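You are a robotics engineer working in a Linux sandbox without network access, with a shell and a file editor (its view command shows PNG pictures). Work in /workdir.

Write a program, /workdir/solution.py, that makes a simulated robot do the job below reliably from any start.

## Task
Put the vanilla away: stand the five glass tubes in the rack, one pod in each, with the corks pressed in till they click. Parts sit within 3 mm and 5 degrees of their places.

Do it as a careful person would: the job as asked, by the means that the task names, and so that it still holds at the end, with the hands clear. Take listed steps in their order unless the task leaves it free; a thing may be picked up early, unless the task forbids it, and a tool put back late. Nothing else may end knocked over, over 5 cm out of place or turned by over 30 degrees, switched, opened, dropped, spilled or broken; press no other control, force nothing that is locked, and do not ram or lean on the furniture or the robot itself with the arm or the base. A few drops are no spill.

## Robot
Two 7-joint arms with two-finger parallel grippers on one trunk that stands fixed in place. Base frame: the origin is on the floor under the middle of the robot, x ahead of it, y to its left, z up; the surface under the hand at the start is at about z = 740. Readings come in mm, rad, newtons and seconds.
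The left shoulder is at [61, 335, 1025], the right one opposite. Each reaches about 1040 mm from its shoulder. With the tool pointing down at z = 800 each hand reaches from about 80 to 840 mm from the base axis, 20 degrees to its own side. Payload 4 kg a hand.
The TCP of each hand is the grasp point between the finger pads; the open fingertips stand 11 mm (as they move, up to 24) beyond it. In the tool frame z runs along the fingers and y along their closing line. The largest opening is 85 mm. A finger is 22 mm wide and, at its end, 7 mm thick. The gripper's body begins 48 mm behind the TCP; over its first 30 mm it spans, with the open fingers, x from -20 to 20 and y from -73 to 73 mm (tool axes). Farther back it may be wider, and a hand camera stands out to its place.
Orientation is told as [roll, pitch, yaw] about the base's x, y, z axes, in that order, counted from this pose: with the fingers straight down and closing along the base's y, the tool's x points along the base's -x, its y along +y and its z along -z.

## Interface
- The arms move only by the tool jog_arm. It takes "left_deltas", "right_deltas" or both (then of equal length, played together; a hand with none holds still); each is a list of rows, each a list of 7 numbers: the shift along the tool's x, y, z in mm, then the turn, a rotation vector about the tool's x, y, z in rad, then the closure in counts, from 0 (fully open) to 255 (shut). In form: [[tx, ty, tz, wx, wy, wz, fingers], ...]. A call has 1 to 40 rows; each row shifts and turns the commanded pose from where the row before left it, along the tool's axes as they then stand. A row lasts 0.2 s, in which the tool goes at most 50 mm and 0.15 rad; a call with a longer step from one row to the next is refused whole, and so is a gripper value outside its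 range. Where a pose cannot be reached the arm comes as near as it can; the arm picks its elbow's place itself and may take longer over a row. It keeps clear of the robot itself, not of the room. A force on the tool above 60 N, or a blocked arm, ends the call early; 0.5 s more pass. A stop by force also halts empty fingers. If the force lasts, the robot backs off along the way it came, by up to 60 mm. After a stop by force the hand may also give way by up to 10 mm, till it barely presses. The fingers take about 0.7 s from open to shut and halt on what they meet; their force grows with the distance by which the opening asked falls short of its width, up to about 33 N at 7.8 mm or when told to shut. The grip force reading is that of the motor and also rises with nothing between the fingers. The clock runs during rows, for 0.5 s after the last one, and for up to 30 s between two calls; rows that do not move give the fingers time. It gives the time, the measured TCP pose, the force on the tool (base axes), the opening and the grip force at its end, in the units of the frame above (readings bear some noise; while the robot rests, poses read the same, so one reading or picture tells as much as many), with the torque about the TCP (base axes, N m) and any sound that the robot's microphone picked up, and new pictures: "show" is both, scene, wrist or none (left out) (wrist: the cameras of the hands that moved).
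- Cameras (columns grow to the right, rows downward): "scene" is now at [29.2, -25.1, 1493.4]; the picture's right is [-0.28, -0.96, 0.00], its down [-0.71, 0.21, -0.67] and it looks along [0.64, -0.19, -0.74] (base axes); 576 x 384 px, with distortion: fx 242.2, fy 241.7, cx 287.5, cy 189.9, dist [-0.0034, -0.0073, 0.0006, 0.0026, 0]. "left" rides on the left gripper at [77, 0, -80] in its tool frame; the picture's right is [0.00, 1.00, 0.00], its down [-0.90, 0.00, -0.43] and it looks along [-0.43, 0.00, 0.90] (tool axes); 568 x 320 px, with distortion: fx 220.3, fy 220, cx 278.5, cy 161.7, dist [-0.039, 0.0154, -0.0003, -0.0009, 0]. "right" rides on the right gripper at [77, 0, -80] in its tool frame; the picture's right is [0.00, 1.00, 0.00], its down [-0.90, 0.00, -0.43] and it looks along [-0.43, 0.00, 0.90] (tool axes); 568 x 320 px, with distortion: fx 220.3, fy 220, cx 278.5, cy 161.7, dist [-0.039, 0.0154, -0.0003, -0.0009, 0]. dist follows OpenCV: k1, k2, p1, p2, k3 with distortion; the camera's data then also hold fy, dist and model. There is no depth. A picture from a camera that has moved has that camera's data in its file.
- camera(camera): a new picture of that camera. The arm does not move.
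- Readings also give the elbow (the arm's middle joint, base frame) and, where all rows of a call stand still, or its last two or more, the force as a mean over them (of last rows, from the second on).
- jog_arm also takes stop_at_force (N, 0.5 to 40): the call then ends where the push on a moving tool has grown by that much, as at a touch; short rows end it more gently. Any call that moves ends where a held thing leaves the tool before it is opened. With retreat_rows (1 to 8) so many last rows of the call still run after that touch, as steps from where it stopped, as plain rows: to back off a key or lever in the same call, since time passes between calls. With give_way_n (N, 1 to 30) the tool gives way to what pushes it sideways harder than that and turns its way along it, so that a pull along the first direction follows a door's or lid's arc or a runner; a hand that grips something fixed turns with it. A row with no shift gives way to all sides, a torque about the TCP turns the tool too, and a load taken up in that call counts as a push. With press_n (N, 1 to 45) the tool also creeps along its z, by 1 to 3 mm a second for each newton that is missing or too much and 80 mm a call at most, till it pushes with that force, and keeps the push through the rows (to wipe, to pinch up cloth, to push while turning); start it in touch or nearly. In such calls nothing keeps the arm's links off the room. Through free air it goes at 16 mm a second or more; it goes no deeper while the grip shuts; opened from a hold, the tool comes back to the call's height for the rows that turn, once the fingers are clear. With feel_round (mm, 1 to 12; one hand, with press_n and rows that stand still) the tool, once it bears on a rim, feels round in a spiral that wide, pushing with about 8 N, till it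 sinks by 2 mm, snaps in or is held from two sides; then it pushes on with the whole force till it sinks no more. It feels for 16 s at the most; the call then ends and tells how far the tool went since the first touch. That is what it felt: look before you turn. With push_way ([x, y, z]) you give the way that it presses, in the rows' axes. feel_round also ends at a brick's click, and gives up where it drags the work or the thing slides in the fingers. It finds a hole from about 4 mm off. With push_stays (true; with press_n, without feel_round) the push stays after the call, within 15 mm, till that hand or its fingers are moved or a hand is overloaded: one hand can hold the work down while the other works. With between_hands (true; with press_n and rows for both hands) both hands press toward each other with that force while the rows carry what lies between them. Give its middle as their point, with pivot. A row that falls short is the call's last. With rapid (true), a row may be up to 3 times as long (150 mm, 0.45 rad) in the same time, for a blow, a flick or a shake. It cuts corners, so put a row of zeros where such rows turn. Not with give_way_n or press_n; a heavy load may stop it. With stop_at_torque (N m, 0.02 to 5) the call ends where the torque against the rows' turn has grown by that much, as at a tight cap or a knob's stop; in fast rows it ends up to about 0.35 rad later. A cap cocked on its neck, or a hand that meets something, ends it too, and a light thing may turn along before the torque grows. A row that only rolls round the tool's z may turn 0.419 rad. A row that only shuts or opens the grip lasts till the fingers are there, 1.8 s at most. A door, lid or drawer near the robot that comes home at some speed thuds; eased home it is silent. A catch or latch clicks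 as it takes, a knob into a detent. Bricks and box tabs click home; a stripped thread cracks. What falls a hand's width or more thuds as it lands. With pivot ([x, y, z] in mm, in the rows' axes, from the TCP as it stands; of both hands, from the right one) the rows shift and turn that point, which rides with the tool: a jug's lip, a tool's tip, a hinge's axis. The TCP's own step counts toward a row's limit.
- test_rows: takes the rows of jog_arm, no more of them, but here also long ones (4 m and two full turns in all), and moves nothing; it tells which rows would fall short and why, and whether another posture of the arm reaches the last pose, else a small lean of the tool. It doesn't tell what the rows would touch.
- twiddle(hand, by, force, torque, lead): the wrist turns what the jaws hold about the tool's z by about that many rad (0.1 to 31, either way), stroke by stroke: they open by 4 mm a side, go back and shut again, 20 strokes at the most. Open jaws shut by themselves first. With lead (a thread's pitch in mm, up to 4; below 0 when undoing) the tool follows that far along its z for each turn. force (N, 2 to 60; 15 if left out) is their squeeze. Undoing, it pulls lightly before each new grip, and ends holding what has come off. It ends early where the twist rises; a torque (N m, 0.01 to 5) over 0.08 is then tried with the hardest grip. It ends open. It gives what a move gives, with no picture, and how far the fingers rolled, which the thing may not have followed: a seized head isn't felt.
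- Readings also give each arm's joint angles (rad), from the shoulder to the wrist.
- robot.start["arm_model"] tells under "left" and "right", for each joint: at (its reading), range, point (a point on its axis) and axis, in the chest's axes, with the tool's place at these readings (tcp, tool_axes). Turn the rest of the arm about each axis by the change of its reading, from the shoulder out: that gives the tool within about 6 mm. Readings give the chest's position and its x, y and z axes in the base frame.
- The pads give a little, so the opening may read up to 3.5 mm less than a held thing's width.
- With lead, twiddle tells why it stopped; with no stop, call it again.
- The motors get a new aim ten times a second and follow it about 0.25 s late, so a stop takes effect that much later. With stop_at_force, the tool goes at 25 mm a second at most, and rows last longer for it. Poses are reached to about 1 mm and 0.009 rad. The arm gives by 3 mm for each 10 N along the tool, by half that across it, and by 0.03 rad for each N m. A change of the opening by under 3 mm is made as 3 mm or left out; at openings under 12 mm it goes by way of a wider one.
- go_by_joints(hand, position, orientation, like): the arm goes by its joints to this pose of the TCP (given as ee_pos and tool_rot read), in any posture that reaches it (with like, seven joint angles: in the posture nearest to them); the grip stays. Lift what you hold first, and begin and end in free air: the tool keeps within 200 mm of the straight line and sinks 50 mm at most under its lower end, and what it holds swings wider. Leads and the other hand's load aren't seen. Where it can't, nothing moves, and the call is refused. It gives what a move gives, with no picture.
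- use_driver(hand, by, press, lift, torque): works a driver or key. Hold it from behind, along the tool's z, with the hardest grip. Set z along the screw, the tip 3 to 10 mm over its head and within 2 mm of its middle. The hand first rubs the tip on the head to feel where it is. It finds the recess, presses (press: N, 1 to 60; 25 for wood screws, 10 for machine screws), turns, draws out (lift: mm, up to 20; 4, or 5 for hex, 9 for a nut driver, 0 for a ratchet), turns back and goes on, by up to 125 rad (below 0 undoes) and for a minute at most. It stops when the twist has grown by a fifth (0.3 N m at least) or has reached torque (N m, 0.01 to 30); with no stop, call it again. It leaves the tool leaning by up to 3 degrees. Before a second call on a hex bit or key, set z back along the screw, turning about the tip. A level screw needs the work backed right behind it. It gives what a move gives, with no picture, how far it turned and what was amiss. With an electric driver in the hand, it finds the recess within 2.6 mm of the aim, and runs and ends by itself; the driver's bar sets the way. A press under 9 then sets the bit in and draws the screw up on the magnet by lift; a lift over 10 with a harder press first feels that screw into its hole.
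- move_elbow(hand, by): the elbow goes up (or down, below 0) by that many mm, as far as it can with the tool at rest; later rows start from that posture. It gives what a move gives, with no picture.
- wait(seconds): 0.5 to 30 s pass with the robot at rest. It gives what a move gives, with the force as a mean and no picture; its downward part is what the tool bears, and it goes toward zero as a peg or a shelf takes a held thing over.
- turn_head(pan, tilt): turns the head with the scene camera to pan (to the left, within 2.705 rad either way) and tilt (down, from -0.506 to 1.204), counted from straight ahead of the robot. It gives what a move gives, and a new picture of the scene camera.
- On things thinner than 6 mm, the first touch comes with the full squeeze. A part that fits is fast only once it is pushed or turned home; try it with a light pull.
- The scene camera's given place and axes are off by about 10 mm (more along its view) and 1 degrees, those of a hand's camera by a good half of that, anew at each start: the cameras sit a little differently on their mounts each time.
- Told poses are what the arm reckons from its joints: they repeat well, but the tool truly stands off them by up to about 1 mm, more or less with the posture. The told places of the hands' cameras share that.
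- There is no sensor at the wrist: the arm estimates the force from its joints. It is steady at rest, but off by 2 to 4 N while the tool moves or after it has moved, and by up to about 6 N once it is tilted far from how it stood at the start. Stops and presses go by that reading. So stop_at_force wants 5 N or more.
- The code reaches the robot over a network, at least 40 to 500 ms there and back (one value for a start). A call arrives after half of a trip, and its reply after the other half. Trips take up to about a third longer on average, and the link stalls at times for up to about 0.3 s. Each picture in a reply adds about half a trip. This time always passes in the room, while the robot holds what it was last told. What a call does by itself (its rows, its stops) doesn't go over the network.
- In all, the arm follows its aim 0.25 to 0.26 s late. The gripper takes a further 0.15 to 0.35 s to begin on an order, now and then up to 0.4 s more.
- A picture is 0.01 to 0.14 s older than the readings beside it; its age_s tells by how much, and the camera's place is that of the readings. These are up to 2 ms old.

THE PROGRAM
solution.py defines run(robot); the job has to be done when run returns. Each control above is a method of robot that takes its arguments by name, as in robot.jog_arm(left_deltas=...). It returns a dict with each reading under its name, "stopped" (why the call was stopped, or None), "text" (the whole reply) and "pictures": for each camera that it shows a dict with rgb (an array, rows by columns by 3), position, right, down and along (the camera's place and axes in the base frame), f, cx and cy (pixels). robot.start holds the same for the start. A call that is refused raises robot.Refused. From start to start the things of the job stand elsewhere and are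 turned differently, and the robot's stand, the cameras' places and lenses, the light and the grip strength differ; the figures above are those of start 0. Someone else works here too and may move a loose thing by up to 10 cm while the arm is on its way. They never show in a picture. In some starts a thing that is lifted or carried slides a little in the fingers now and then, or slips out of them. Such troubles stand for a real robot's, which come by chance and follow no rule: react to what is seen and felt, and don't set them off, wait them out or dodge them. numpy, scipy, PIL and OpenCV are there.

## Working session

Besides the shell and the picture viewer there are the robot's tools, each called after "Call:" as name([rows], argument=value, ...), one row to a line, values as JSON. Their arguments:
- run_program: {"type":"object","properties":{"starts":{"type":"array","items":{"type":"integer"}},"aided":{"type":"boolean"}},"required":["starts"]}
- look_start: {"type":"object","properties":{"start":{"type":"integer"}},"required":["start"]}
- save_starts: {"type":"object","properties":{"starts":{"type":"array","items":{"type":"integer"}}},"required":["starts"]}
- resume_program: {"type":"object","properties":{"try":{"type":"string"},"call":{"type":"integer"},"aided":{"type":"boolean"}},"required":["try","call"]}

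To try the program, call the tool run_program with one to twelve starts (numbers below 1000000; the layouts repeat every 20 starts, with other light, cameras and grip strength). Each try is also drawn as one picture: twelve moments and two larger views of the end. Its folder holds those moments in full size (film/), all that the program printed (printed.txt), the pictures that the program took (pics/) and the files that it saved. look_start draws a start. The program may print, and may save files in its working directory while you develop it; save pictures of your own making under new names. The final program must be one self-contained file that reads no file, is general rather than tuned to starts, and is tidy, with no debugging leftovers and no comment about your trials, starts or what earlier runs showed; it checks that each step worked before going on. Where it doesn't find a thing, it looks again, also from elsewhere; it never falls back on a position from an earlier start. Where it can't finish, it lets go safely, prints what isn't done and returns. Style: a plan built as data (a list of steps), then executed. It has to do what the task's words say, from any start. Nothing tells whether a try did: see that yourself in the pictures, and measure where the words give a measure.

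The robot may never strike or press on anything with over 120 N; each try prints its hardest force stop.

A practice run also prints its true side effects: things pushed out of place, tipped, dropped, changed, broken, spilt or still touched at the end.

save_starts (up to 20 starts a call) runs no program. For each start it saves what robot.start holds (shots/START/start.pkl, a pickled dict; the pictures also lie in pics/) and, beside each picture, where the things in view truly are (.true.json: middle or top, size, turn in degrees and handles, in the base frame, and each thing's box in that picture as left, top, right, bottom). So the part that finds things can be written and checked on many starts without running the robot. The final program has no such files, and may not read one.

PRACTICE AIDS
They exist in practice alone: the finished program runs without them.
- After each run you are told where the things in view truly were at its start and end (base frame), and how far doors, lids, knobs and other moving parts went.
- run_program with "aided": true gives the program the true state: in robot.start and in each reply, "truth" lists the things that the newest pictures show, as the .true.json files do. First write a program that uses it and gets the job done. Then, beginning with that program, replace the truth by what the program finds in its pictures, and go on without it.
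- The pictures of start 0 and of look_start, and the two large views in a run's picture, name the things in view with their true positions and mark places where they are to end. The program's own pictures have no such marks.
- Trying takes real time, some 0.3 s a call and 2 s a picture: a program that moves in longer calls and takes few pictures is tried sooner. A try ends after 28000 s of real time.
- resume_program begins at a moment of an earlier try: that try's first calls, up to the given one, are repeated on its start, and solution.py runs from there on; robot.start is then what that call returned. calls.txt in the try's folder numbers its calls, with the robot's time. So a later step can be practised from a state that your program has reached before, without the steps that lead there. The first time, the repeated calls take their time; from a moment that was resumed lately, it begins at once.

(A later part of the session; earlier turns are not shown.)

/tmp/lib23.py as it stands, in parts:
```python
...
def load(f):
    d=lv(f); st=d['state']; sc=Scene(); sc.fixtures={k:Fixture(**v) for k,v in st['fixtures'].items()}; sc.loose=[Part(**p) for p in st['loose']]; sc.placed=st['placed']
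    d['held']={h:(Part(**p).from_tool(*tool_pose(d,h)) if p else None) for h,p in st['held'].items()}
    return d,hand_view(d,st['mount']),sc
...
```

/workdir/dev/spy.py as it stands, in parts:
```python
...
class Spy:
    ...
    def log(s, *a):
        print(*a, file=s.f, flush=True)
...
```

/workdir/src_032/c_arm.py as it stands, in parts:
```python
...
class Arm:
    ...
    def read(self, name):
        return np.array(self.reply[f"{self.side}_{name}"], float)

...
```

Call:
run_program(starts=[20,21,22,23,24,25,26,27,28,29,30,31], aided=true)

```text
start 20: the program ran to its end; ended at 1070 s after 675 calls; force stops 0; side effects: none; picture: runs/034_start20/film.png
truly, at the start (base frame, mm): tube rack middle [603.0, -55.0, 784.0], turned -84.0 degrees; glass tube middle [656.0, 382.0, 766.0], turned -97.0 degrees; whole vanilla pod middle [652.0, -252.0, 764.0], turned -91.0 degrees; glass tube middle [649.0, 326.0, 766.0], turned -97.0 degrees; whole vanilla pod middle [651.0, -300.0, 764.0], turned -91.0 degrees; glass tube middle [642.0, 271.0, 766.0], turned -97.0 degrees; whole vanilla pod middle [651.0, -348.0, 764.0], turned -91.0 degrees; glass tube middle [634.0, 215.0, 766.0], turned -97.0 degrees; whole vanilla pod middle [651.0, -396.0, 764.0], turned -91.0 degrees; glass tube middle [627.0, 160.0, 766.0], turned -97.0 degrees; whole vanilla pod middle [650.0, -444.0, 764.0], turned -91.0 degrees; cork stopper middle [472.0, -213.0, 753.0], turned -22.0 degrees; cork stopper middle [427.0, -360.0, 753.0], turned 18.0 degrees; cork stopper middle [653.0, -523.0, 753.0], turned 52.0 degrees; cork stopper middle [482.0, -162.0, 753.0], turned -1.0 degrees; cork stopper middle [448.0, -276.0, 753.0], turned 121.0 degrees
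truly, at the end (base frame, mm): tube rack middle [603.0, -55.0, 784.0], turned -84.0 degrees; glass tube middle [608.0, -102.0, 838.0], turned -132.0 degrees; whole vanilla pod middle [592.0, 38.0, 829.0], turned -39.0 degrees; glass tube middle [613.0, -150.0, 838.0], turned -129.0 degrees; whole vanilla pod middle [602.0, -10.0, 829.0], turned -37.0 degrees; glass tube middle [593.0, 40.0, 838.0], turned -130.0 degrees; whole vanilla pod middle [612.0, -105.0, 829.0], turned -39.0 degrees; glass tube middle [603.0, -55.0, 838.0], turned -127.0 degrees; whole vanilla pod middle [617.0, -153.0, 829.0], turned -37.0 degrees; glass tube middle [598.0, -8.0, 838.0], turned -127.0 degrees; whole vanilla pod middle [607.0, -58.0, 829.0], turned -38.0 degrees; cork stopper middle [613.0, -150.0, 920.0], turned 29.0 degrees; cork stopper middle [598.0, -8.0, 920.0], turned 68.0 degrees; cork stopper middle [603.0, -55.0, 920.0], turned 104.0 degrees; cork stopper middle [593.0, 40.0, 920.0], turned 50.0 degrees; cork stopper middle [608.0, -102.0, 920.0], turned 172.0 degrees
All five tubes are filled and corked.
calls 675 time 1070.2 cpu 100

start 21: the program ran to its end; ended at 890 s after 647 calls; force stops 0; side effects: none; picture: runs/034_start21/film.png
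truly, at the start (base frame, mm): tube rack middle [567.0, 25.0, 784.0], turned -83.0 degrees; glass tube middle [561.0, 437.0, 766.0], turned -92.0 degrees; whole vanilla pod middle [617.0, -194.0, 764.0], turned -96.0 degrees; glass tube middle [559.0, 381.0, 766.0], turned -92.0 degrees; whole vanilla pod middle [611.0, -242.0, 764.0], turned -96.0 degrees; glass tube middle [557.0, 325.0, 766.0], turned -92.0 degrees; whole vanilla pod middle [606.0, -289.0, 764.0], turned -96.0 degrees; glass tube middle [554.0, 269.0, 766.0], turned -92.0 degrees; whole vanilla pod middle [601.0, -337.0, 764.0], turned -96.0 degrees; glass tube middle [552.0, 213.0, 766.0], turned -92.0 degrees; whole vanilla pod middle [596.0, -385.0, 764.0], turned -96.0 degrees; cork stopper middle [376.0, -254.0, 753.0], turned -56.0 degrees; cork stopper middle [466.0, -57.0, 753.0], turned -5.0 degrees; cork stopper middle [558.0, -481.0, 753.0], turned 4.0 degrees; cork stopper middle [610.0, -485.0, 753.0], turned 25.0 degrees; cork stopper middle [439.0, -475.0, 753.0], turned -161.0 degrees
truly, at the end (base frame, mm): tube rack middle [567.0, 25.0, 784.0], turned -83.0 degrees; glass tube middle [560.0, 74.0, 838.0], turned -138.0 degrees; whole vanilla pod middle [580.0, -74.0, 829.0], turned -38.0 degrees; glass tube middle [573.0, -22.0, 838.0], turned -129.0 degrees; whole vanilla pod middle [571.0, 22.0, 829.0], turned -37.0 degrees; glass tube middle [567.0, 25.0, 838.0], turned -128.0 degrees; whole vanilla pod middle [560.0, 70.0, 829.0], turned -37.0 degrees; glass tube middle [555.0, 120.0, 838.0], turned -138.0 degrees; whole vanilla pod middle [559.0, 121.0, 829.0], turned -37.0 degrees; glass tube middle [579.0, -70.0, 838.0], turned -120.0 degrees; whole vanilla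 pod middle [576.0, -25.0, 829.0], turned -38.0 degrees; cork stopper middle [567.0, 25.0, 920.0], turned 26.0 degrees; cork stopper middle [555.0, 120.0, 920.0], turned 47.0 degrees; cork stopper middle [579.0, -70.0, 920.0], turned 56.0 degrees; cork stopper middle [560.0, 74.0, 920.0], turned 77.0 degrees; cork stopper middle [573.0, -22.0, 920.0], turned -110.0 degrees
All five tubes are filled and corked.
calls 647 time 889.5 cpu 96

start 22: the program ran to its end; ended at 929 s after 667 calls; force stops 0; side effects: none; picture: runs/034_start22/film.png
truly, at the start (base frame, mm): tube rack middle [623.0, 46.0, 784.0], turned -100.0 degrees; glass tube middle [638.0, 472.0, 766.0], turned -91.0 degrees; whole vanilla pod middle [663.0, -163.0, 764.0], turned -90.0 degrees; glass tube middle [637.0, 416.0, 766.0], turned -91.0 degrees; whole vanilla pod middle [663.0, -211.0, 764.0], turned -90.0 degrees; glass tube middle [635.0, 360.0, 766.0], turned -91.0 degrees; whole vanilla pod middle [663.0, -259.0, 764.0], turned -90.0 degrees; glass tube middle [634.0, 304.0, 766.0], turned -91.0 degrees; whole vanilla pod middle [663.0, -307.0, 764.0], turned -90.0 degrees; glass tube middle [633.0, 248.0, 766.0], turned -91.0 degrees; whole vanilla pod middle [663.0, -355.0, 764.0], turned -90.0 degrees; cork stopper middle [447.0, -80.0, 753.0], turned 31.0 degrees; cork stopper middle [736.0, -31.0, 753.0], turned -101.0 degrees; cork stopper middle [522.0, -179.0, 763.0], turned 44.0 degrees; cork stopper middle [477.0, -428.0, 753.0], turned 106.0 degrees; cork stopper middle [494.0, -380.0, 763.0], turned 166.0 degrees
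truly, at the end (base frame, mm): tube rack middle [625.0, 48.0, 784.0], turned -99.0 degrees; glass tube middle [625.0, 48.0, 838.0], turned -145.0 degrees; whole vanilla pod middle [634.0, 92.0, 829.0], turned -55.0 degrees; glass tube middle [609.0, -47.0, 838.0], turned -146.0 degrees; whole vanilla pod middle [623.0, 44.0, 829.0], turned -55.0 degrees; glass tube middle [617.0, 0.0, 838.0], turned -144.0 degrees; whole vanilla pod middle [616.0, -3.0, 829.0], turned -54.0 degrees; glass tube middle [641.0, 143.0, 838.0], turned -144.0 degrees; whole vanilla pod middle [611.0, -50.0, 829.0], turned -55.0 degrees; glass tube middle [633.0, 95.0, 838.0], turned -146.0 degrees; whole vanilla pod middle [639.0, 140.0, 829.0], turned -54.0 degrees; cork stopper middle [633.0, 95.0, 920.0], turned 67.0 degrees; cork stopper middle [641.0, 143.0, 920.0], turned -156.0 degrees; cork stopper middle [609.0, -47.0, 920.0], turned 80.0 degrees; cork stopper middle [625.0, 48.0, 920.0], turned 140.0 degrees; cork stopper middle [617.0, 0.0, 920.0], turned -158.0 degrees
All five tubes are filled and corked.
calls 667 time 928.8 cpu 100

start 23: the program ran to its end; ended at 906 s after 646 calls; force stops 0; side effects: none; picture: runs/034_start23/film.png
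truly, at the start (base frame, mm): tube rack middle [594.0, -46.0, 784.0], turned -94.0 degrees; glass tube middle [597.0, 377.0, 766.0], turned -84.0 degrees; whole vanilla pod middle [675.0, -240.0, 764.0], turned -87.0 degrees; glass tube middle [603.0, 321.0, 766.0], turned -84.0 degrees; whole vanilla pod middle [678.0, -288.0, 764.0], turned -87.0 degrees; glass tube middle [609.0, 266.0, 766.0], turned -84.0 degrees; whole vanilla pod middle [680.0, -336.0, 764.0], turned -87.0 degrees; glass tube middle [615.0, 210.0, 766.0], turned -84.0 degrees; whole vanilla pod middle [683.0, -384.0, 764.0], turned -87.0 degrees; glass tube middle [621.0, 154.0, 766.0], turned -84.0 degrees; whole vanilla pod middle [686.0, -432.0, 764.0], turned -87.0 degrees; cork stopper middle [499.0, -381.0, 753.0], turned -143.0 degrees; cork stopper middle [483.0, -101.0, 753.0], turned -119.0 degrees; cork stopper middle [640.0, -510.0, 753.0], turned 128.0 degrees; cork stopper middle [720.0, -119.0, 753.0], turned -95.0 degrees; cork stopper middle [433.0, -209.0, 753.0], turned -144.0 degrees
truly, at the end (base frame, mm): tube rack middle [594.0, -46.0, 784.0], turned -94.0 degrees; glass tube middle [590.0, -93.0, 838.0], turned -140.0 degrees; whole vanilla pod middle [596.0, -49.0, 829.0], turned -51.0 degrees; glass tube middle [601.0, 50.0, 838.0], turned -142.0 degrees; whole vanilla pod middle [589.0, -145.0, 829.0], turned -47.0 degrees; glass tube middle [598.0, 3.0, 838.0], turned -141.0 degrees; whole vanilla pod middle [593.0, -96.0, 829.0], turned -51.0 degrees; glass tube middle [594.0, -46.0, 838.0], turned -139.0 degrees; whole vanilla pod middle [601.0, -1.0, 829.0], turned -50.0 degrees; glass tube middle [586.0, -141.0, 838.0], turned -141.0 degrees; whole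 vanilla pod middle [604.0, 47.0, 829.0], turned -50.0 degrees; cork stopper middle [586.0, -141.0, 920.0], turned -103.0 degrees; cork stopper middle [590.0, -93.0, 920.0], turned -79.0 degrees; cork stopper middle [598.0, 3.0, 920.0], turned 167.0 degrees; cork stopper middle [601.0, 50.0, 920.0], turned -56.0 degrees; cork stopper middle [594.0, -46.0, 920.0], turned -106.0 degrees
All five tubes are filled and corked.
calls 646 time 906.1 cpu 104

start 24: the program ran to its end; ended at 1311 s after 886 calls; force stops 0; side effects: none; picture: runs/034_start24/film.png
truly, at the start (base frame, mm): tube rack middle [612.0, 72.0, 784.0], turned -96.0 degrees; glass tube middle [608.0, 482.0, 766.0], turned -90.0 degrees; whole vanilla pod middle [685.0, -158.0, 764.0], turned -100.0 degrees; glass tube middle [608.0, 426.0, 766.0], turned -90.0 degrees; whole vanilla pod middle [677.0, -206.0, 764.0], turned -100.0 degrees; glass tube middle [608.0, 370.0, 766.0], turned -90.0 degrees; whole vanilla pod middle [669.0, -253.0, 764.0], turned -100.0 degrees; glass tube middle [608.0, 314.0, 766.0], turned -90.0 degrees; whole vanilla pod middle [661.0, -300.0, 764.0], turned -100.0 degrees; glass tube middle [608.0, 258.0, 766.0], turned -90.0 degrees; whole vanilla pod middle [653.0, -348.0, 764.0], turned -100.0 degrees; cork stopper middle [549.0, -301.0, 763.0], turned 115.0 degrees; cork stopper middle [428.0, -399.0, 753.0], turned -173.0 degrees; cork stopper middle [584.0, -389.0, 753.0], turned 153.0 degrees; cork stopper middle [450.0, 14.0, 753.0], turned -85.0 degrees; cork stopper middle [654.0, -104.0, 753.0], turned 4.0 degrees
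truly, at the end (base frame, mm): tube rack middle [612.0, 72.0, 784.0], turned -96.0 degrees; glass tube middle [622.0, 168.0, 838.0], turned -141.0 degrees; whole vanilla pod middle [602.0, -26.0, 829.0], turned -53.0 degrees; glass tube middle [617.0, 120.0, 838.0], turned -137.0 degrees; whole vanilla pod middle [608.0, 20.0, 829.0], turned -51.0 degrees; glass tube middle [602.0, -24.0, 838.0], turned -143.0 degrees; whole vanilla pod middle [620.0, 116.0, 829.0], turned -49.0 degrees; glass tube middle [606.0, 24.0, 838.0], turned -142.0 degrees; whole vanilla pod middle [625.0, 165.0, 829.0], turned -52.0 degrees; glass tube middle [611.0, 72.0, 838.0], turned -130.0 degrees; whole vanilla pod middle [613.0, 69.0, 829.0], turned -52.0 degrees; cork stopper middle [602.0, -24.0, 920.0], turned 154.0 degrees; cork stopper middle [611.0, 72.0, 920.0], turned -133.0 degrees; cork stopper middle [606.0, 24.0, 920.0], turned -78.0 degrees; cork stopper middle [617.0, 120.0, 920.0], turned 86.0 degrees; cork stopper middle [622.0, 168.0, 920.0], turned -64.0 degrees
   heard thud at call 565 set a cork in tube 3 lineup
   [call 565] set a cork in tube 3: the cork slipped out of the left hand
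   [call 714] set a cork in tube 5: no cork was found that can be taken
   [call 774] set a cork in tube 5: no cork was found that can be taken
All five tubes are filled and corked.
calls 886 time 1310.5 cpu 163

start 25: the program ran to its end; ended at 902 s after 664 calls; force stops 0; side effects: none; picture: runs/034_start25/film.png
truly, at the start (base frame, mm): tube rack middle [648.0, 60.0, 784.0], turned -90.0 degrees; glass tube middle [664.0, 481.0, 766.0], turned -79.0 degrees; whole vanilla pod middle [698.0, -150.0, 764.0], turned -90.0 degrees; glass tube middle [675.0, 426.0, 766.0], turned -79.0 degrees; whole vanilla pod middle [698.0, -198.0, 764.0], turned -90.0 degrees; glass tube middle [685.0, 371.0, 766.0], turned -79.0 degrees; whole vanilla pod middle [698.0, -246.0, 764.0], turned -90.0 degrees; glass tube middle [695.0, 316.0, 766.0], turned -79.0 degrees; whole vanilla pod middle [698.0, -294.0, 764.0], turned -90.0 degrees; glass tube middle [706.0, 261.0, 766.0], turned -79.0 degrees; whole vanilla pod middle [698.0, -342.0, 764.0], turned -90.0 degrees; cork stopper middle [587.0, -413.0, 753.0], turned -96.0 degrees; cork stopper middle [635.0, -410.0, 753.0], turned -124.0 degrees; cork stopper middle [549.0, -294.0, 763.0], turned 78.0 degrees; cork stopper middle [720.0, -104.0, 753.0], turned -73.0 degrees; cork stopper middle [758.0, -410.0, 753.0], turned -45.0 degrees
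truly, at the end (base frame, mm): tube rack middle [648.0, 60.0, 784.0], turned -90.0 degrees; glass tube middle [648.0, 156.0, 838.0], turned -130.0 degrees; whole vanilla pod middle [648.0, 105.0, 829.0], turned -44.0 degrees; glass tube middle [649.0, -36.0, 838.0], turned -130.0 degrees; whole vanilla pod middle [651.0, 154.0, 829.0], turned -45.0 degrees; glass tube middle [649.0, 61.0, 838.0], turned -135.0 degrees; whole vanilla pod middle [648.0, 9.0, 829.0], turned -44.0 degrees; glass tube middle [648.0, 109.0, 838.0], turned -135.0 degrees; whole vanilla pod middle [652.0, -38.0, 829.0], turned -47.0 degrees; glass tube middle [649.0, 13.0, 838.0], turned -134.0 degrees; whole vanilla pod middle [652.0, 58.0, 829.0], turned -46.0 degrees; cork stopper middle [649.0, 61.0, 920.0], turned -52.0 degrees; cork stopper middle [649.0, 109.0, 920.0], turned -79.0 degrees; cork stopper middle [649.0, -36.0, 920.0], turned 123.0 degrees; cork stopper middle [649.0, 13.0, 920.0], turned -118.0 degrees; cork stopper middle [648.0, 156.0, 920.0], turned 1.0 degrees
All five tubes are filled and corked.
calls 664 time 901.6 cpu 97

start 26: the program ran to its end; ended at 979 s after 653 calls; force stops 0; side effects: none; picture: runs/034_start26/film.png
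truly, at the start (base frame, mm): tube rack middle [622.0, -42.0, 784.0], turned -101.0 degrees; glass tube middle [590.0, 377.0, 766.0], turned -82.0 degrees; whole vanilla pod middle [642.0, -240.0, 764.0], turned -92.0 degrees; glass tube middle [598.0, 322.0, 766.0], turned -82.0 degrees; whole vanilla pod middle [640.0, -288.0, 764.0], turned -92.0 degrees; glass tube middle [605.0, 266.0, 766.0], turned -82.0 degrees; whole vanilla pod middle [639.0, -336.0, 764.0], turned -92.0 degrees; glass tube middle [613.0, 211.0, 766.0], turned -82.0 degrees; whole vanilla pod middle [637.0, -384.0, 764.0], turned -92.0 degrees; glass tube middle [620.0, 155.0, 766.0], turned -82.0 degrees; whole vanilla pod middle [636.0, -432.0, 764.0], turned -92.0 degrees; cork stopper middle [517.0, 50.0, 753.0], turned -54.0 degrees; cork stopper middle [493.0, -223.0, 763.0], turned -78.0 degrees; cork stopper middle [457.0, -374.0, 753.0], turned -6.0 degrees; cork stopper middle [525.0, -506.0, 753.0], turned -128.0 degrees; cork stopper middle [702.0, -513.0, 753.0], turned 36.0 degrees
truly, at the end (base frame, mm): tube rack middle [622.0, -42.0, 784.0], turned -101.0 degrees; glass tube middle [632.0, 5.0, 838.0], turned -146.0 degrees; whole vanilla pod middle [606.0, -140.0, 829.0], turned -60.0 degrees; glass tube middle [613.0, -90.0, 838.0], turned -147.0 degrees; whole vanilla pod middle [616.0, -92.0, 829.0], turned -59.0 degrees; glass tube middle [641.0, 52.0, 838.0], turned -140.0 degrees; whole vanilla pod middle [630.0, 3.0, 829.0], turned -59.0 degrees; glass tube middle [623.0, -43.0, 838.0], turned -146.0 degrees; whole vanilla pod middle [644.0, 49.0, 829.0], turned -56.0 degrees; glass tube middle [604.0, -137.0, 838.0], turned -150.0 degrees; whole vanilla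 pod middle [622.0, -46.0, 829.0], turned -58.0 degrees; cork stopper middle [623.0, -43.0, 920.0], turned -110.0 degrees; cork stopper middle [604.0, -137.0, 920.0], turned -45.0 degrees; cork stopper middle [613.0, -90.0, 920.0], turned 26.0 degrees; cork stopper middle [632.0, 5.0, 920.0], turned -91.0 degrees; cork stopper middle [641.0, 52.0, 920.0], turned 69.0 degrees
All five tubes are filled and corked.
calls 653 time 979.0 cpu 99

start 27: the program ran to its end; ended at 1160 s after 759 calls; force stops 0; side effects: none; picture: runs/034_start27/film.png
truly, at the start (base frame, mm): tube rack middle [550.0, 49.0, 784.0], turned -104.0 degrees; glass tube middle [571.0, 473.0, 766.0], turned -94.0 degrees; whole vanilla pod middle [598.0, -150.0, 764.0], turned -90.0 degrees; glass tube middle [567.0, 417.0, 766.0], turned -94.0 degrees; whole vanilla pod middle [598.0, -198.0, 764.0], turned -90.0 degrees; glass tube middle [563.0, 361.0, 766.0], turned -94.0 degrees; whole vanilla pod middle [598.0, -246.0, 764.0], turned -90.0 degrees; glass tube middle [558.0, 305.0, 766.0], turned -94.0 degrees; whole vanilla pod middle [598.0, -294.0, 764.0], turned -90.0 degrees; glass tube middle [554.0, 250.0, 766.0], turned -94.0 degrees; whole vanilla pod middle [598.0, -342.0, 764.0], turned -90.0 degrees; cork stopper middle [433.0, -87.0, 753.0], turned -6.0 degrees; cork stopper middle [463.0, -413.0, 753.0], turned 157.0 degrees; cork stopper middle [417.0, 37.0, 753.0], turned -123.0 degrees; cork stopper middle [539.0, -409.0, 753.0], turned -27.0 degrees; cork stopper middle [386.0, -229.0, 753.0], turned 14.0 degrees
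truly, at the end (base frame, mm): tube rack middle [551.0, 49.0, 784.0], turned -104.0 degrees; glass tube middle [563.0, 96.0, 838.0], turned -147.0 degrees; whole vanilla pod middle [577.0, 138.0, 829.0], turned -59.0 degrees; glass tube middle [538.0, 2.0, 838.0], turned -149.0 degrees; whole vanilla pod middle [553.0, 46.0, 829.0], turned -59.0 degrees; glass tube middle [527.0, -44.0, 838.0], turned -148.0 degrees; whole vanilla pod middle [598.0, -246.0, 764.0], turned -90.0 degrees; glass tube middle [551.0, 49.0, 838.0], turned -149.0 degrees; whole vanilla pod middle [527.0, -49.0, 829.0], turned -84.0 degrees; glass tube middle [575.0, 142.0, 838.0], turned -149.0 degrees; whole vanilla pod middle [565.0, 92.0, 829.0], turned -58.0 degrees; cork stopper middle [433.0, -87.0, 753.0], turned -6.0 degrees; cork stopper middle [527.0, -44.0, 920.0], turned -172.0 degrees; cork stopper middle [575.0, 142.0, 920.0], turned 177.0 degrees; cork stopper middle [563.0, 96.0, 920.0], turned 4.0 degrees; cork stopper middle [551.0, 49.0, 920.0], turned 43.0 degrees
   [call 417] put a pod in tube 2: the pod met something 6 mm above its place
   [call 430] put a pod in tube 2: the pod met something 5 mm above its place
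   [call 442] put a pod in tube 2: the pod met something 6 mm above its place
   [call 453] put a pod in tube 2: the pod met something 5 mm above its place
   [call 463] put a pod in tube 2: the pod met something 5 mm above its place
   [call 539] put a pod in tube 2: the pod met something 6 mm above its place
   [call 549] put a pod in tube 2: the pod met something 6 mm above its place
   [call 559] put a pod in tube 2: the pod met something 6 mm above its place
Not done: put a pod in tube 2; set a cork in tube 2; press the cork of tube 2 till it clicks
calls 759 time 1160.3 cpu 134

start 28: the program ran to its end; ended at 899 s after 675 calls; force stops 0; side effects: none; picture: runs/034_start28/film.png
truly, at the start (base frame, mm): tube rack middle [601.0, -38.0, 784.0], turned -95.0 degrees; glass tube middle [592.0, 383.0, 766.0], turned -89.0 degrees; whole vanilla pod middle [632.0, -258.0, 764.0], turned -93.0 degrees; glass tube middle [594.0, 327.0, 766.0], turned -89.0 degrees; whole vanilla pod middle [629.0, -306.0, 764.0], turned -93.0 degrees; glass tube middle [595.0, 271.0, 766.0], turned -89.0 degrees; whole vanilla pod middle [627.0, -354.0, 764.0], turned -93.0 degrees; glass tube middle [596.0, 215.0, 766.0], turned -89.0 degrees; whole vanilla pod middle [625.0, -402.0, 764.0], turned -93.0 degrees; glass tube middle [598.0, 159.0, 766.0], turned -89.0 degrees; whole vanilla pod middle [623.0, -449.0, 764.0], turned -93.0 degrees; cork stopper middle [481.0, -487.0, 753.0], turned -38.0 degrees; cork stopper middle [425.0, -44.0, 753.0], turned 22.0 degrees; cork stopper middle [694.0, -187.0, 753.0], turned -84.0 degrees; cork stopper middle [473.0, -233.0, 763.0], turned 78.0 degrees; cork stopper middle [414.0, -170.0, 753.0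], turned -104.0 degrees
truly, at the end (base frame, mm): tube rack middle [601.0, -38.0, 784.0], turned -95.0 degrees; glass tube middle [610.0, 58.0, 838.0], turned -140.0 degrees; whole vanilla pod middle [605.0, 6.0, 829.0], turned -48.0 degrees; glass tube middle [597.0, -85.0, 838.0], turned -141.0 degrees; whole vanilla pod middle [600.0, -89.0, 829.0], turned -51.0 degrees; glass tube middle [606.0, 11.0, 838.0], turned -141.0 degrees; whole vanilla pod middle [595.0, -137.0, 829.0], turned -50.0 degrees; glass tube middle [593.0, -133.0, 838.0], turned -140.0 degrees; whole vanilla pod middle [604.0, -41.0, 829.0], turned -53.0 degrees; glass tube middle [601.0, -37.0, 838.0], turned -144.0 degrees; whole vanilla pod middle [613.0, 56.0, 829.0], turned -50.0 degrees; cork stopper middle [593.0, -133.0, 920.0], turned -85.0 degrees; cork stopper middle [606.0, 11.0, 920.0], turned 62.0 degrees; cork stopper middle [601.0, -37.0, 920.0], turned -44.0 degrees; cork stopper middle [597.0, -85.0, 920.0], turned 118.0 degrees; cork stopper middle [610.0, 58.0, 920.0], turned -64.0 degrees
All five tubes are filled and corked.
calls 675 time 899.3 cpu 100

start 29: the program ran to its end; ended at 1088 s after 734 calls; force stops 0; side effects: none; picture: runs/034_start29/film.png
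truly, at the start (base frame, mm): tube rack middle [606.0, 5.0, 784.0], turned -89.0 degrees; glass tube middle [654.0, 437.0, 766.0], turned -95.0 degrees; whole vanilla pod middle [648.0, -200.0, 764.0], turned -90.0 degrees; glass tube middle [649.0, 381.0, 766.0], turned -95.0 degrees; whole vanilla pod middle [648.0, -248.0, 764.0], turned -90.0 degrees; glass tube middle [644.0, 325.0, 766.0], turned -95.0 degrees; whole vanilla pod middle [648.0, -296.0, 764.0], turned -90.0 degrees; glass tube middle [639.0, 270.0, 766.0], turned -95.0 degrees; whole vanilla pod middle [648.0, -344.0, 764.0], turned -90.0 degrees; glass tube middle [634.0, 214.0, 766.0], turned -95.0 degrees; whole vanilla pod middle [648.0, -392.0, 764.0], turned -90.0 degrees; cork stopper middle [466.0, -375.0, 753.0], turned -31.0 degrees; cork stopper middle [453.0, -293.0, 753.0], turned 171.0 degrees; cork stopper middle [671.0, -468.0, 753.0], turned -124.0 degrees; cork stopper middle [517.0, -134.0, 753.0], turned 2.0 degrees; cork stopper middle [589.0, -166.0, 763.0], turned -18.0 degrees
truly, at the end (base frame, mm): tube rack middle [606.0, 5.0, 784.0], turned -89.0 degrees; glass tube middle [605.0, 102.0, 838.0], turned -135.0 degrees; whole vanilla pod middle [610.0, -46.0, 829.0], turned -44.0 degrees; glass tube middle [608.0, -91.0, 838.0], turned -138.0 degrees; whole vanilla pod middle [608.0, -94.0, 829.0], turned -46.0 degrees; glass tube middle [606.0, 6.0, 838.0], turned -135.0 degrees; whole vanilla pod middle [609.0, 2.0, 829.0], turned -45.0 degrees; glass tube middle [606.0, 54.0, 838.0], turned -135.0 degrees; whole vanilla pod middle [608.0, 98.0, 829.0], turned -45.0 degrees; glass tube middle [606.0, -43.0, 838.0], turned -135.0 degrees; whole vanilla pod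 middle [609.0, 51.0, 829.0], turned -44.0 degrees; cork stopper middle [608.0, -91.0, 920.0], turned 13.0 degrees; cork stopper middle [606.0, 6.0, 920.0], turned -150.0 degrees; cork stopper middle [606.0, 54.0, 920.0], turned -79.0 degrees; cork stopper middle [605.0, 102.0, 920.0], turned 47.0 degrees; cork stopper middle [606.0, -43.0, 920.0], turned -92.0 degrees
   [call 555] set a cork in tube 3: the cork has been moved
All five tubes are filled and corked.
calls 734 time 1087.9 cpu 125

start 30: the program ran to its end; ended at 1107 s after 703 calls; force stops 0; side effects: none; picture: runs/034_start30/film.png
truly, at the start (base frame, mm): tube rack middle [540.0, -54.0, 784.0], turned -89.0 degrees; glass tube middle [561.0, 380.0, 766.0], turned -81.0 degrees; whole vanilla pod middle [604.0, -247.0, 764.0], turned -91.0 degrees; glass tube middle [570.0, 324.0, 766.0], turned -81.0 degrees; whole vanilla pod middle [604.0, -295.0, 764.0], turned -91.0 degrees; glass tube middle [579.0, 269.0, 766.0], turned -81.0 degrees; whole vanilla pod middle [603.0, -343.0, 764.0], turned -91.0 degrees; glass tube middle [588.0, 214.0, 766.0], turned -81.0 degrees; whole vanilla pod middle [602.0, -391.0, 764.0], turned -91.0 degrees; glass tube middle [597.0, 159.0, 766.0], turned -81.0 degrees; whole vanilla pod middle [602.0, -439.0, 764.0], turned -91.0 degrees; cork stopper middle [496.0, -336.0, 763.0], turned -38.0 degrees; cork stopper middle [628.0, -163.0, 753.0], turned -97.0 degrees; cork stopper middle [422.0, -332.0, 753.0], turned -81.0 degrees; cork stopper middle [436.0, -174.0, 753.0], turned -21.0 degrees; cork stopper middle [423.0, -513.0, 753.0], turned 23.0 degrees
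truly, at the end (base frame, mm): tube rack middle [540.0, -54.0, 784.0], turned -89.0 degrees; glass tube middle [540.0, -149.0, 838.0], turned -136.0 degrees; whole vanilla pod middle [543.0, -152.0, 829.0], turned -36.0 degrees; glass tube middle [540.0, -102.0, 838.0], turned -134.0 degrees; whole vanilla pod middle [540.0, -10.0, 829.0], turned -89.0 degrees; glass tube middle [540.0, -6.0, 838.0], turned -136.0 degrees; whole vanilla pod middle [538.0, -55.0, 829.0], turned -87.0 degrees; glass tube middle [538.0, 42.0, 838.0], turned -144.0 degrees; whole vanilla pod middle [541.0, 39.0, 829.0], turned -43.0 degrees; glass tube middle [539.0, -53.0, 838.0], turned -135.0 degrees; whole vanilla pod middle [543.0, -106.0, 829.0], turned -34.0 degrees; cork stopper middle [540.0, -149.0, 920.0], turned 7.0 degrees; cork stopper middle [539.0, -53.0, 920.0], turned -82.0 degrees; cork stopper middle [540.0, -102.0, 920.0], turned -35.0 degrees; cork stopper middle [538.0, 42.0, 920.0], turned 25.0 degrees; cork stopper middle [540.0, -6.0, 920.0], turned 67.0 degrees
   [call 532] set a cork in tube 3: the cork has been moved
All five tubes are filled and corked.
calls 703 time 1106.5 cpu 127

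start 31: the program ran to its end; ended at 1031 s after 663 calls; force stops 0; side effects: none; picture: runs/034_start31/film.png
truly, at the start (base frame, mm): tube rack middle [565.0, 2.0, 784.0], turned -90.0 degrees; glass tube middle [575.0, 437.0, 766.0], turned -94.0 degrees; whole vanilla pod middle [627.0, -194.0, 764.0], turned -88.0 degrees; glass tube middle [571.0, 381.0, 766.0], turned -94.0 degrees; whole vanilla pod middle [629.0, -242.0, 764.0], turned -88.0 degrees; glass tube middle [567.0, 325.0, 766.0], turned -94.0 degrees; whole vanilla pod middle [631.0, -290.0, 764.0], turned -88.0 degrees; glass tube middle [563.0, 269.0, 766.0], turned -94.0 degrees; whole vanilla pod middle [632.0, -338.0, 764.0], turned -88.0 degrees; glass tube middle [559.0, 213.0, 766.0], turned -94.0 degrees; whole vanilla pod middle [634.0, -386.0, 764.0], turned -88.0 degrees; cork stopper middle [656.0, -18.0, 753.0], turned -149.0 degrees; cork stopper middle [649.0, -89.0, 753.0], turned 99.0 degrees; cork stopper middle [614.0, -447.0, 753.0], turned -179.0 degrees; cork stopper middle [391.0, -174.0, 753.0], turned -38.0 degrees; cork stopper middle [529.0, -422.0, 763.0], turned -54.0 degrees
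truly, at the end (base frame, mm): tube rack middle [565.0, 2.0, 784.0], turned -90.0 degrees; glass tube middle [564.0, 98.0, 838.0], turned -136.0 degrees; whole vanilla pod middle [568.0, -1.0, 829.0], turned -47.0 degrees; glass tube middle [565.0, -94.0, 838.0], turned -135.0 degrees; whole vanilla pod middle [569.0, -98.0, 829.0], turned -44.0 degrees; glass tube middle [564.0, 2.0, 838.0], turned -134.0 degrees; whole vanilla pod middle [568.0, -49.0, 829.0], turned -44.0 degrees; glass tube middle [565.0, 50.0, 838.0], turned -135.0 degrees; whole vanilla pod middle [569.0, 47.0, 829.0], turned -45.0 degrees; glass tube middle [565.0, -46.0, 838.0], turned -138.0 degrees; whole vanilla pod middle [568.0, 95.0, 829.0], turned -46.0 degrees; cork stopper middle [565.0, -46.0, 920.0], turned -165.0 degrees; cork stopper middle [564.0, 2.0, 920.0], turned 24.0 degrees; cork stopper middle [565.0, 98.0, 920.0], turned -101.0 degrees; cork stopper middle [565.0, 50.0, 920.0], turned 7.0 degrees; cork stopper middle [565.0, -94.0, 920.0], turned -9.0 degrees
All five tubes are filled and corked.
calls 663 time 1030.7 cpu 100
```

```bash
cd /workdir && cat > /tmp/sets.py <<'EOF'
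import pickle, glob, sys, numpy as np, math, re, collections
res=collections.defaultdict(list)
for d in sys.argv[1:]:
    sets={int(h):s for h,s in re.findall(r'LEANSET (\d) (.*)',open(d+'/log.txt').read())}
    first={};last={}
    for f in sorted(glob.glob(d+'/v*.pkl')):
        v=pickle.load(open(f,'rb')); T=v['truth'] or []
        tubes=[t for t in T if t['name']=='glass tube' and abs(t['centre'][2]-838)<2]
        if 'rack' not in v['state']['fixtures']: continue
        rk=v['state']['fixtures']['rack']
        for p in T:
            if 'pod' in p['name'] and abs(p['centre'][2]-829)<2 and tubes:
                t=min(tubes,key=lambda t:np.hypot(*(np.array(t['centre'])-p['centre'])[:2]))
                o=np.array(p['centre'])-t['centre']
                if np.hypot(*o[:2])>12: continue
                n=math.radians(rk['normal']); k=round(((np.array(t['centre'])-rk['centre'])[:2]@[-math.sin(n),math.cos(n)])/48)+2
                a=math.radians(p['yaw']); b=o[0]*math.cos(a)+o[1]*math.sin(a); l=-o[0]*math.sin(a)+o[1]*math.cos(a)
                s=(b,l,min(p['tilt'],180-p['tilt']),p['yaw']); first.setdefault(k,s); last[k]=s
    for k in first: res[sets.get(k)].append((d[-2:],first[k],last[k]))
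for s,L in res.items():
    print('SET',s,len(L))
    print('  first',' '.join(f'({a[0]:.0f},{a[1]:.0f},t{a[2]})' for _,a,b in L))
    print('  last ',' '.join(f'({b[0]:.0f},{b[1]:.0f},t{b[2]})' for _,a,b in L))
    A=np.array([b for _,a,b in L]); print('  mean r %.1f mean tilt %.1f  tilt>=5: %d  >=6: %d'%(np.hypot(A[:,0],A[:,1]).mean(),A[:,2].mean(),(A[:,2]>=5).sum(),(A[:,2]>=6).sum()))
EOF
python /tmp/sets.py runs/034_start*; grep -h "FEEL insert pod" runs/034_start*/log.txt | awk '{printf "%s ", $NF}'; echo; grep -h "FEEL insert pod" runs/022_start*/log.txt | awk '{printf "%s ", $NF}'; echo;  grep -n "put a pod in tube 2" -A75 runs/034_start27/log.txt | grep -v " jog . \(take\|witness\)" | cut -c1-190 | head -80
```

```text
SET 2.0 1.5 12
  first (2,-2,t5) (3,-3,t3) (2,-3,t4) (2,-3,t5) (4,2,t3) (4,-1,t4) (4,-1,t4) (4,-0,t4) (5,-0,t3) (3,-1,t5) (4,-1,t3) (4,-1,t3)
  last  (0,-2,t5) (4,-1,t3) (2,-3,t4) (4,0,t4) (4,-0,t4) (4,0,t4) (1,-3,t5) (5,-1,t4) (5,-0,t3) (2,-2,t5) (5,-2,t3) (5,1,t3)
  mean r 4.0 mean tilt 3.9  tilt>=5: 3  >=6: 0
SET 0.0 1.5 12
  first (4,1,t4) (4,-1,t4) (4,-0,t4) (4,-2,t2) (6,0,t3) (3,-3,t3) (3,-1,t4) (5,1,t3) (5,1,t2) (5,-1,t3) (4,-1,t4) (5,-1,t3)
  last  (4,1,t4) (3,-3,t5) (4,-0,t4) (5,-0,t3) (4,-1,t4) (2,-4,t4) (2,-2,t4) (4,-0,t3) (5,-0,t3) (5,-1,t3) (4,-1,t4) (5,1,t3)
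  mean r 4.4 mean tilt 3.7  tilt>=5: 1  >=6: 0
SET 1.0 2.5 12
  first (5,0,t3) (3,-3,t3) (1,-3,t4) (3,-1,t4) (1,-2,t5) (3,0,t4) (3,1,t5) (4,-0,t4) (5,-0,t4) (4,-0,t4) (4,-1,t4) (4,0,t4)
  last  (5,0,t3) (3,3,t3) (1,-3,t4) (4,-0,t4) (2,-1,t5) (4,1,t4) (3,2,t5) (4,-0,t4) (4,-1,t4) (4,-0,t4) (4,-0,t4) (5,1,t4)
  mean r 4.0 mean tilt 4.0  tilt>=5: 2  >=6: 0
SET 0.0 3.0 12
  first (5,0,t4) (5,-1,t3) (1,-3,t4) (4,-1,t4) (5,1,t4) (3,-1,t5) (2,-0,t5) (3,-2,t4) (4,0,t4) (4,-1,t3) (4,-0,t5) (3,-2,t3)
  last  (5,0,t4) (2,-3,t4) (3,-1,t5) (4,0,t4) (4,1,t4) (4,1,t5) (4,0,t5) (4,0,t4) (3,1,t4) (5,-1,t3) (4,-0,t5) (4,-0,t3)
  mean r 4.0 mean tilt 4.2  tilt>=5: 4  >=6: 0
SET -1.5 3.0 11
  first (4,-1,t3) (5,0,t3) (2,-4,t3) (4,-2,t3) (4,0,t3) (4,-1,t4) (5,0,t3) (3,-3,t4) (4,-1,t3) (4,-1,t5) (3,-2,t3)
  last  (5,0,t3) (5,0,t3) (2,-4,t3) (5,-1,t3) (5,-0,t3) (3,-3,t5) (4,1,t3) (3,-4,t5) (5,1,t3) (2,-1,t6) (6,-0,t3)
  mean r 4.6 mean tilt 3.6  tilt>=5: 3  >=6: 1
2.6 2.8 2.3 3.5 2.4 2.6 3.3 4.0 3.2 2.3 3.1 3.2 4.0 2.9 2.7 3.4 3.9 3.1 3.5 2.1 4.5 5.6 3.5 3.7 2.8 4.4 4.7 3.4 4.1 2.6 4.1 3.4 4.1 3.7 1.7 3.0 3.9 4.0 8.4 7.9 8.0 7.6 7.6 7.8 8.0 7.9 2.7 4.0 4.4 2.7 4.3 2.1 3.7 3.6 3.7 4.1 2.5 2.9 1.3 1.3 4.4 2.4 3.2 2.8 2.5 3.3 2.0 
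3.3 3.2 2.3 3.4 1.8 0.5 0.8 0.2 0.9 -0.2 3.9 2.1 3.1 2.5 2.7 3.5 2.7 3.0 2.7 1.9 2.3 2.0 1.8 6.7 1.0 2.3 2.0 2.1 5.4 1.7 3.9 2.3 2.3 5.0 2.6 2.5 2.1 2.1 2.6 1.8 2.8 2.5 3.2 2.8 2.7 4.2 3.2 3.7 4.2 3.6 1.9 2.2 2.2 1.9 1.6 3.2 2.8 3.2 3.0 1.8 
576:STEP put a pod in tube 2 cpu 77
577-LEANSET 1 -1.5 3.0
581-  389 PIC take right
582-FIT check_rack rack 0.53 [550.9  48.4 740. ]  err [ 0.9 -0.6] -0.4
583-FIT look_again pod 0.57 [ 598.2 -294.8  764.6] tilt 90 err [ 0.2 -0.8  0.1] 0.4deg foot [ 0.2 -0.4  0.1] (tilt 90)
584-FIT check pod 0.57 [ 598.1 -294.8  764.6] tilt 90 err [ 0.1 -0.8  0.1] 0.4deg foot [ 0.1 -0.4  0.1] (tilt 90)
587-  392 PIC take right
588-FIT check_rack rack 0.39 [550.6  49.9 740. ]  err [0.6 0.9] -0.3
589-FIT look_again pod 0.59 [ 598.2 -295.   764.3] tilt 90 err [ 0.2 -1.  -0.2] 0.2deg foot [ 0.2 -0.8 -0.3] (tilt 90)
590-FIT check pod 0.59 [ 598.5 -295.1  764.4] tilt 90 err [ 0.5 -1.1 -0.1] 0.2deg foot [ 0.5 -0.9 -0.2] (tilt 90)
591-  393 601.5 jog r closeon 4 [623.2, -294.7, 805.6] w 22.0 F [-0.5, 0.3, 1.4] [-0.0, 0.85, -0.11, 1.37, 0.11, 0.93, -0.14]  
592-  394 602.5 jog r closeon 2 [624.4, -294.6, 806.7] w 22.0 F [-1.0, 0.6, 0.4] [-0.0, 0.85, -0.11, 1.37, 0.11, 0.93, -0.14]  
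593-  395 603.6 jog r closeon 2 [624.1, -295.5, 806.6] w 22.0 F [-1.0, 0.8, 0.3] [-0.0, 0.85, -0.11, 1.37, 0.11, 0.93, -0.14]  
594-  396 605.4 jog r closeon 4 [623.3, -295.5, 778.3] w 22.0 F [-0.3, 0.3, 1.9] [0.0, 0.89, -0.11, 1.39, 0.11, 0.87, -0.14]  
595-FEEL closeon  drop 28.0 left -0.3
596-  397 606.5 jog r closeon 2 [623.7, -295.5, 778.5] w 22.0 F [0.0, 0.2, 1.9] [0.0, 0.89, -0.11, 1.39, 0.11, 0.87, -0.14]  
597-  398 607.3 jog r closeon 1 [623.7, -295.5, 778.6] w 22.0 F [0.0, 0.1, 1.8] [0.0, 0.89, -0.11, 1.39, 0.11, 0.87, -0.14]  
598-  399 PIC closeon right
599-FIT check pod 0.58 [ 597.8 -294.6  764.4] tilt 90 err [-0.2 -0.6 -0.1] 0.2deg foot [-0.2 -0.4 -0.2] (tilt 90)
600-  400 609.1 jog r closeon 1 [623.7, -295.5, 778.6] w 7.7 F [-0.1, 0.2, 1.7] [0.0, 0.89, -0.11, 1.39, 0.11, 0.87, -0.14]  
601-  401 610.2 jog r closeon 2 [623.4, -295.2, 828.8] w 7.7 F [0.7, 0.1, 0.7] [-0.0, 0.82, -0.11, 1.36, 0.1, 0.98, -0.13]  
602-  402 612.6 jog r lineup 4 [622.6, -295.3, 1005.2] w 7.7 F [0.6, 0.9, 1.5] [0.0, 0.65, -0.12, 1.07, 0.07, 1.43, -0.11]  
603-  403 614.2 jog r lineup 4 [607.1, -246.0, 1049.0] w 7.7 F [1.3, 0.9, 1.9] [0.06, 0.4, -0.18, 1.4, 0.14, 1.07, -0.03]  
604-  404 615.8 jog r lineup 4 [584.1, -175.4, 1048.2] w 7.7 F [2.0, 0.3, 1.6] [0.08, 0.2, -0.26, 1.87, 0.22, 0.42, 0.1]  
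605-  405 617.3 jog r lineup 4 [559.2, -98.3, 1048.0] w 7.7 F [1.5, -0.9, 1.1] [-0.38, 0.29, -0.79, 2.21, 0.23, -0.3, 0.33]  
606-  406 618.8 jog r lineup 4 [536.8, -26.8, 1049.2] w 7.7 F [2.0, -0.2, -0.2] [-0.34, 0.71, -0.82, 2.37, 0.45, -1.01, 0.4]  
607-  407 619.6 jog r lineup 1 [531.9, -10.7, 1048.7] w 7.7 F [1.6, -1.6, 1.1] [-0.3, 0.85, -0.82, 2.37, 0.51, -1.17, 0.44]  
608-  408 620.5 jog r lineup 1 [531.3, -10.1, 1031.7] w 7.7 F [1.5, -0.5, 1.7] [-0.28, 0.9, -0.79, 2.37, 0.52, -1.21, 0.48]  
611-  411 PIC witness left
612-  412 623.6 jog r lineup 1 [531.5, -10.1, 1032.1] w 7.7 F [1.3, -0.5, 1.7] [-0.28, 0.9, -0.79, 2.37, 0.52, -1.21, 0.48]  
613-  413 PIC lineup right
614-FIT follow_rack rack 0.43 [550.1  49.2 740. ]  err [0.1 0.2] -0.2
615-RACK err [0.2 0.1] -0.2
616-FIT in_hand pod 0.54 [ 541.1    1.2 1005.3] tilt 2 err [ 1.1  0.2 -1.7] 2.4deg foot [ 0.9  3.  -1.7] (tilt 2)
617-HELD pod kept prior err [ 0.2  0.2 -0.4] 2.4deg foot [ 0.4  3.1 -0.4] (tilt 2)
618-  414 625.2 jog r lineup 2 [531.5, -10.1, 1032.2] w 7.7 F [1.3, -0.4, 1.6] [-0.28, 0.9, -0.79, 2.37, 0.52, -1.21, 0.48]  
619-  415 630.2 jog r insert 11 [532.1, -10.2, 935.1] w 7.7 F [1.6, -0.6, 1.1] [-0.21, 1.2, -0.64, 2.33, 0.67, -1.38, 0.63] stopped in row 11 (right hand): the force on the tool change 
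620-FEEL insert pod drop 105.5 left 8.4
621-  416 632.3 jog r insert 7 [532.0, -10.3, 934.7] w 7.7 F [1.2, -0.8, 8.9] [-0.21, 1.2, -0.64, 2.33, 0.66, -1.38, 0.63]  
622-PUSH pod 7 sank 0.4
623-  417 633.8 jog r insert 4 [529.9, -11.4, 1027.7] w 7.7 F [1.8, 0.6, 0.4] [-0.27, 0.91, -0.78, 2.38, 0.53, -1.23, 0.48]  
624-TROUBLE Setback the pod met something 6 mm above its place
625-LEANSET 1 -1.5 3.0
626-  418 634.7 jog r lineup 1 [532.4, -10.0, 1033.0] w 7.7 F [1.5, 0.1, 0.3] [-0.27, 0.9, -0.78, 2.37, 0.53, -1.21, 0.47]  
629-  421 PIC witness left
630-  422 638.0 jog r lineup 1 [532.5, -10.0, 1033.0] w 7.7 F [1.6, 0.4, 1.0] [-0.28, 0.9, -0.78, 2.36, 0.55, -1.2, 0.46]  
631-  423 PIC lineup right
632-FIT follow_rack rack 0.44 [549.7  48.6 740. ]  err [-0.3 -0.4] -0.2
633-RACK err [-0.  -0.1] -0.2
634-FIT in_hand pod 0.54 [ 542.1    1.5 1006.2] tilt 2 err [ 1.1 -0.5 -1.3] 2.4deg foot [ 0.9  2.2 -1.3] (tilt 2)
635-HELD pod kept prior err [ 0.1 -0.6  0. ] 2.5deg foot [0.4 2.3 0. ] (tilt 2)
636-  424 639.6 jog r lineup 2 [532.5, -10.0, 1033.1] w 7.7 F [1.5, 0.4, 0.6] [-0.28, 0.9, -0.78, 2.36, 0.55, -1.2, 0.46]  
637-  425 640.7 jog r lineup 2 [530.8, -9.8, 1031.5] w 7.7 F [1.8, 0.5, 1.2] [-0.27, 0.9, -0.78, 2.37, 0.52, -1.22, 0.47]  
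638-  426 641.7 jog r lineup 2 [530.8, -10.9, 1033.0] w 7.7 F [0.8, 0.6, 0.6] [-0.28, 0.9, -0.78, 2.37, 0.53, -1.22, 0.47]  
639-  427 642.8 jog r lineup 2 [530.9, -9.7, 1032.5] w 7.7 F [1.7, 0.2, 0.6] [-0.28, 0.89, -0.79, 2.37, 0.53, -1.2, 0.46]  
640-  428 647.8 jog r insert 11 [530.9, -9.4, 934.9] w 7.7 F [0.4, 0.0, 0.7] [-0.21, 1.2, -0.64, 2.33, 0.67, -1.38, 0.62] stopped in row 11 (right hand): the force on the tool change 
641-FEEL insert pod drop 105.5 left 7.9
642-  429 650.1 jog r insert 7 [530.7, -9.2, 934.4] w 7.7 F [0.2, 0.0, 8.5] [-0.2, 1.2, -0.64, 2.33, 0.67, -1.38, 0.62]  
643-PUSH pod 7 sank 0.5
644-  430 651.5 jog r insert 4 [530.5, -10.9, 1028.0] w 7.7 F [0.6, 0.2, 0.4] [-0.27, 0.9, -0.77, 2.37, 0.54, -1.21, 0.46]  
645-TROUBLE Setback the pod met something 5 mm above its place
646-LEANSET 1 -1.5 3.0
647-  431 652.4 jog r lineup 1 [532.2, -11.0, 1032.5] w 7.7 F [0.4, 0.7, -0.8] [-0.28, 0.9, -0.78, 2.37, 0.55, -1.21, 0.46]  
650-  434 PIC witness left
651-  435 656.1 jog r lineup 1 [531.8, -10.9, 1032.8] w 7.7 F [0.8, 0.1, 0.7] [-0.28, 0.9, -0.78, 2.37, 0.55, -1.21, 0.46]  
```

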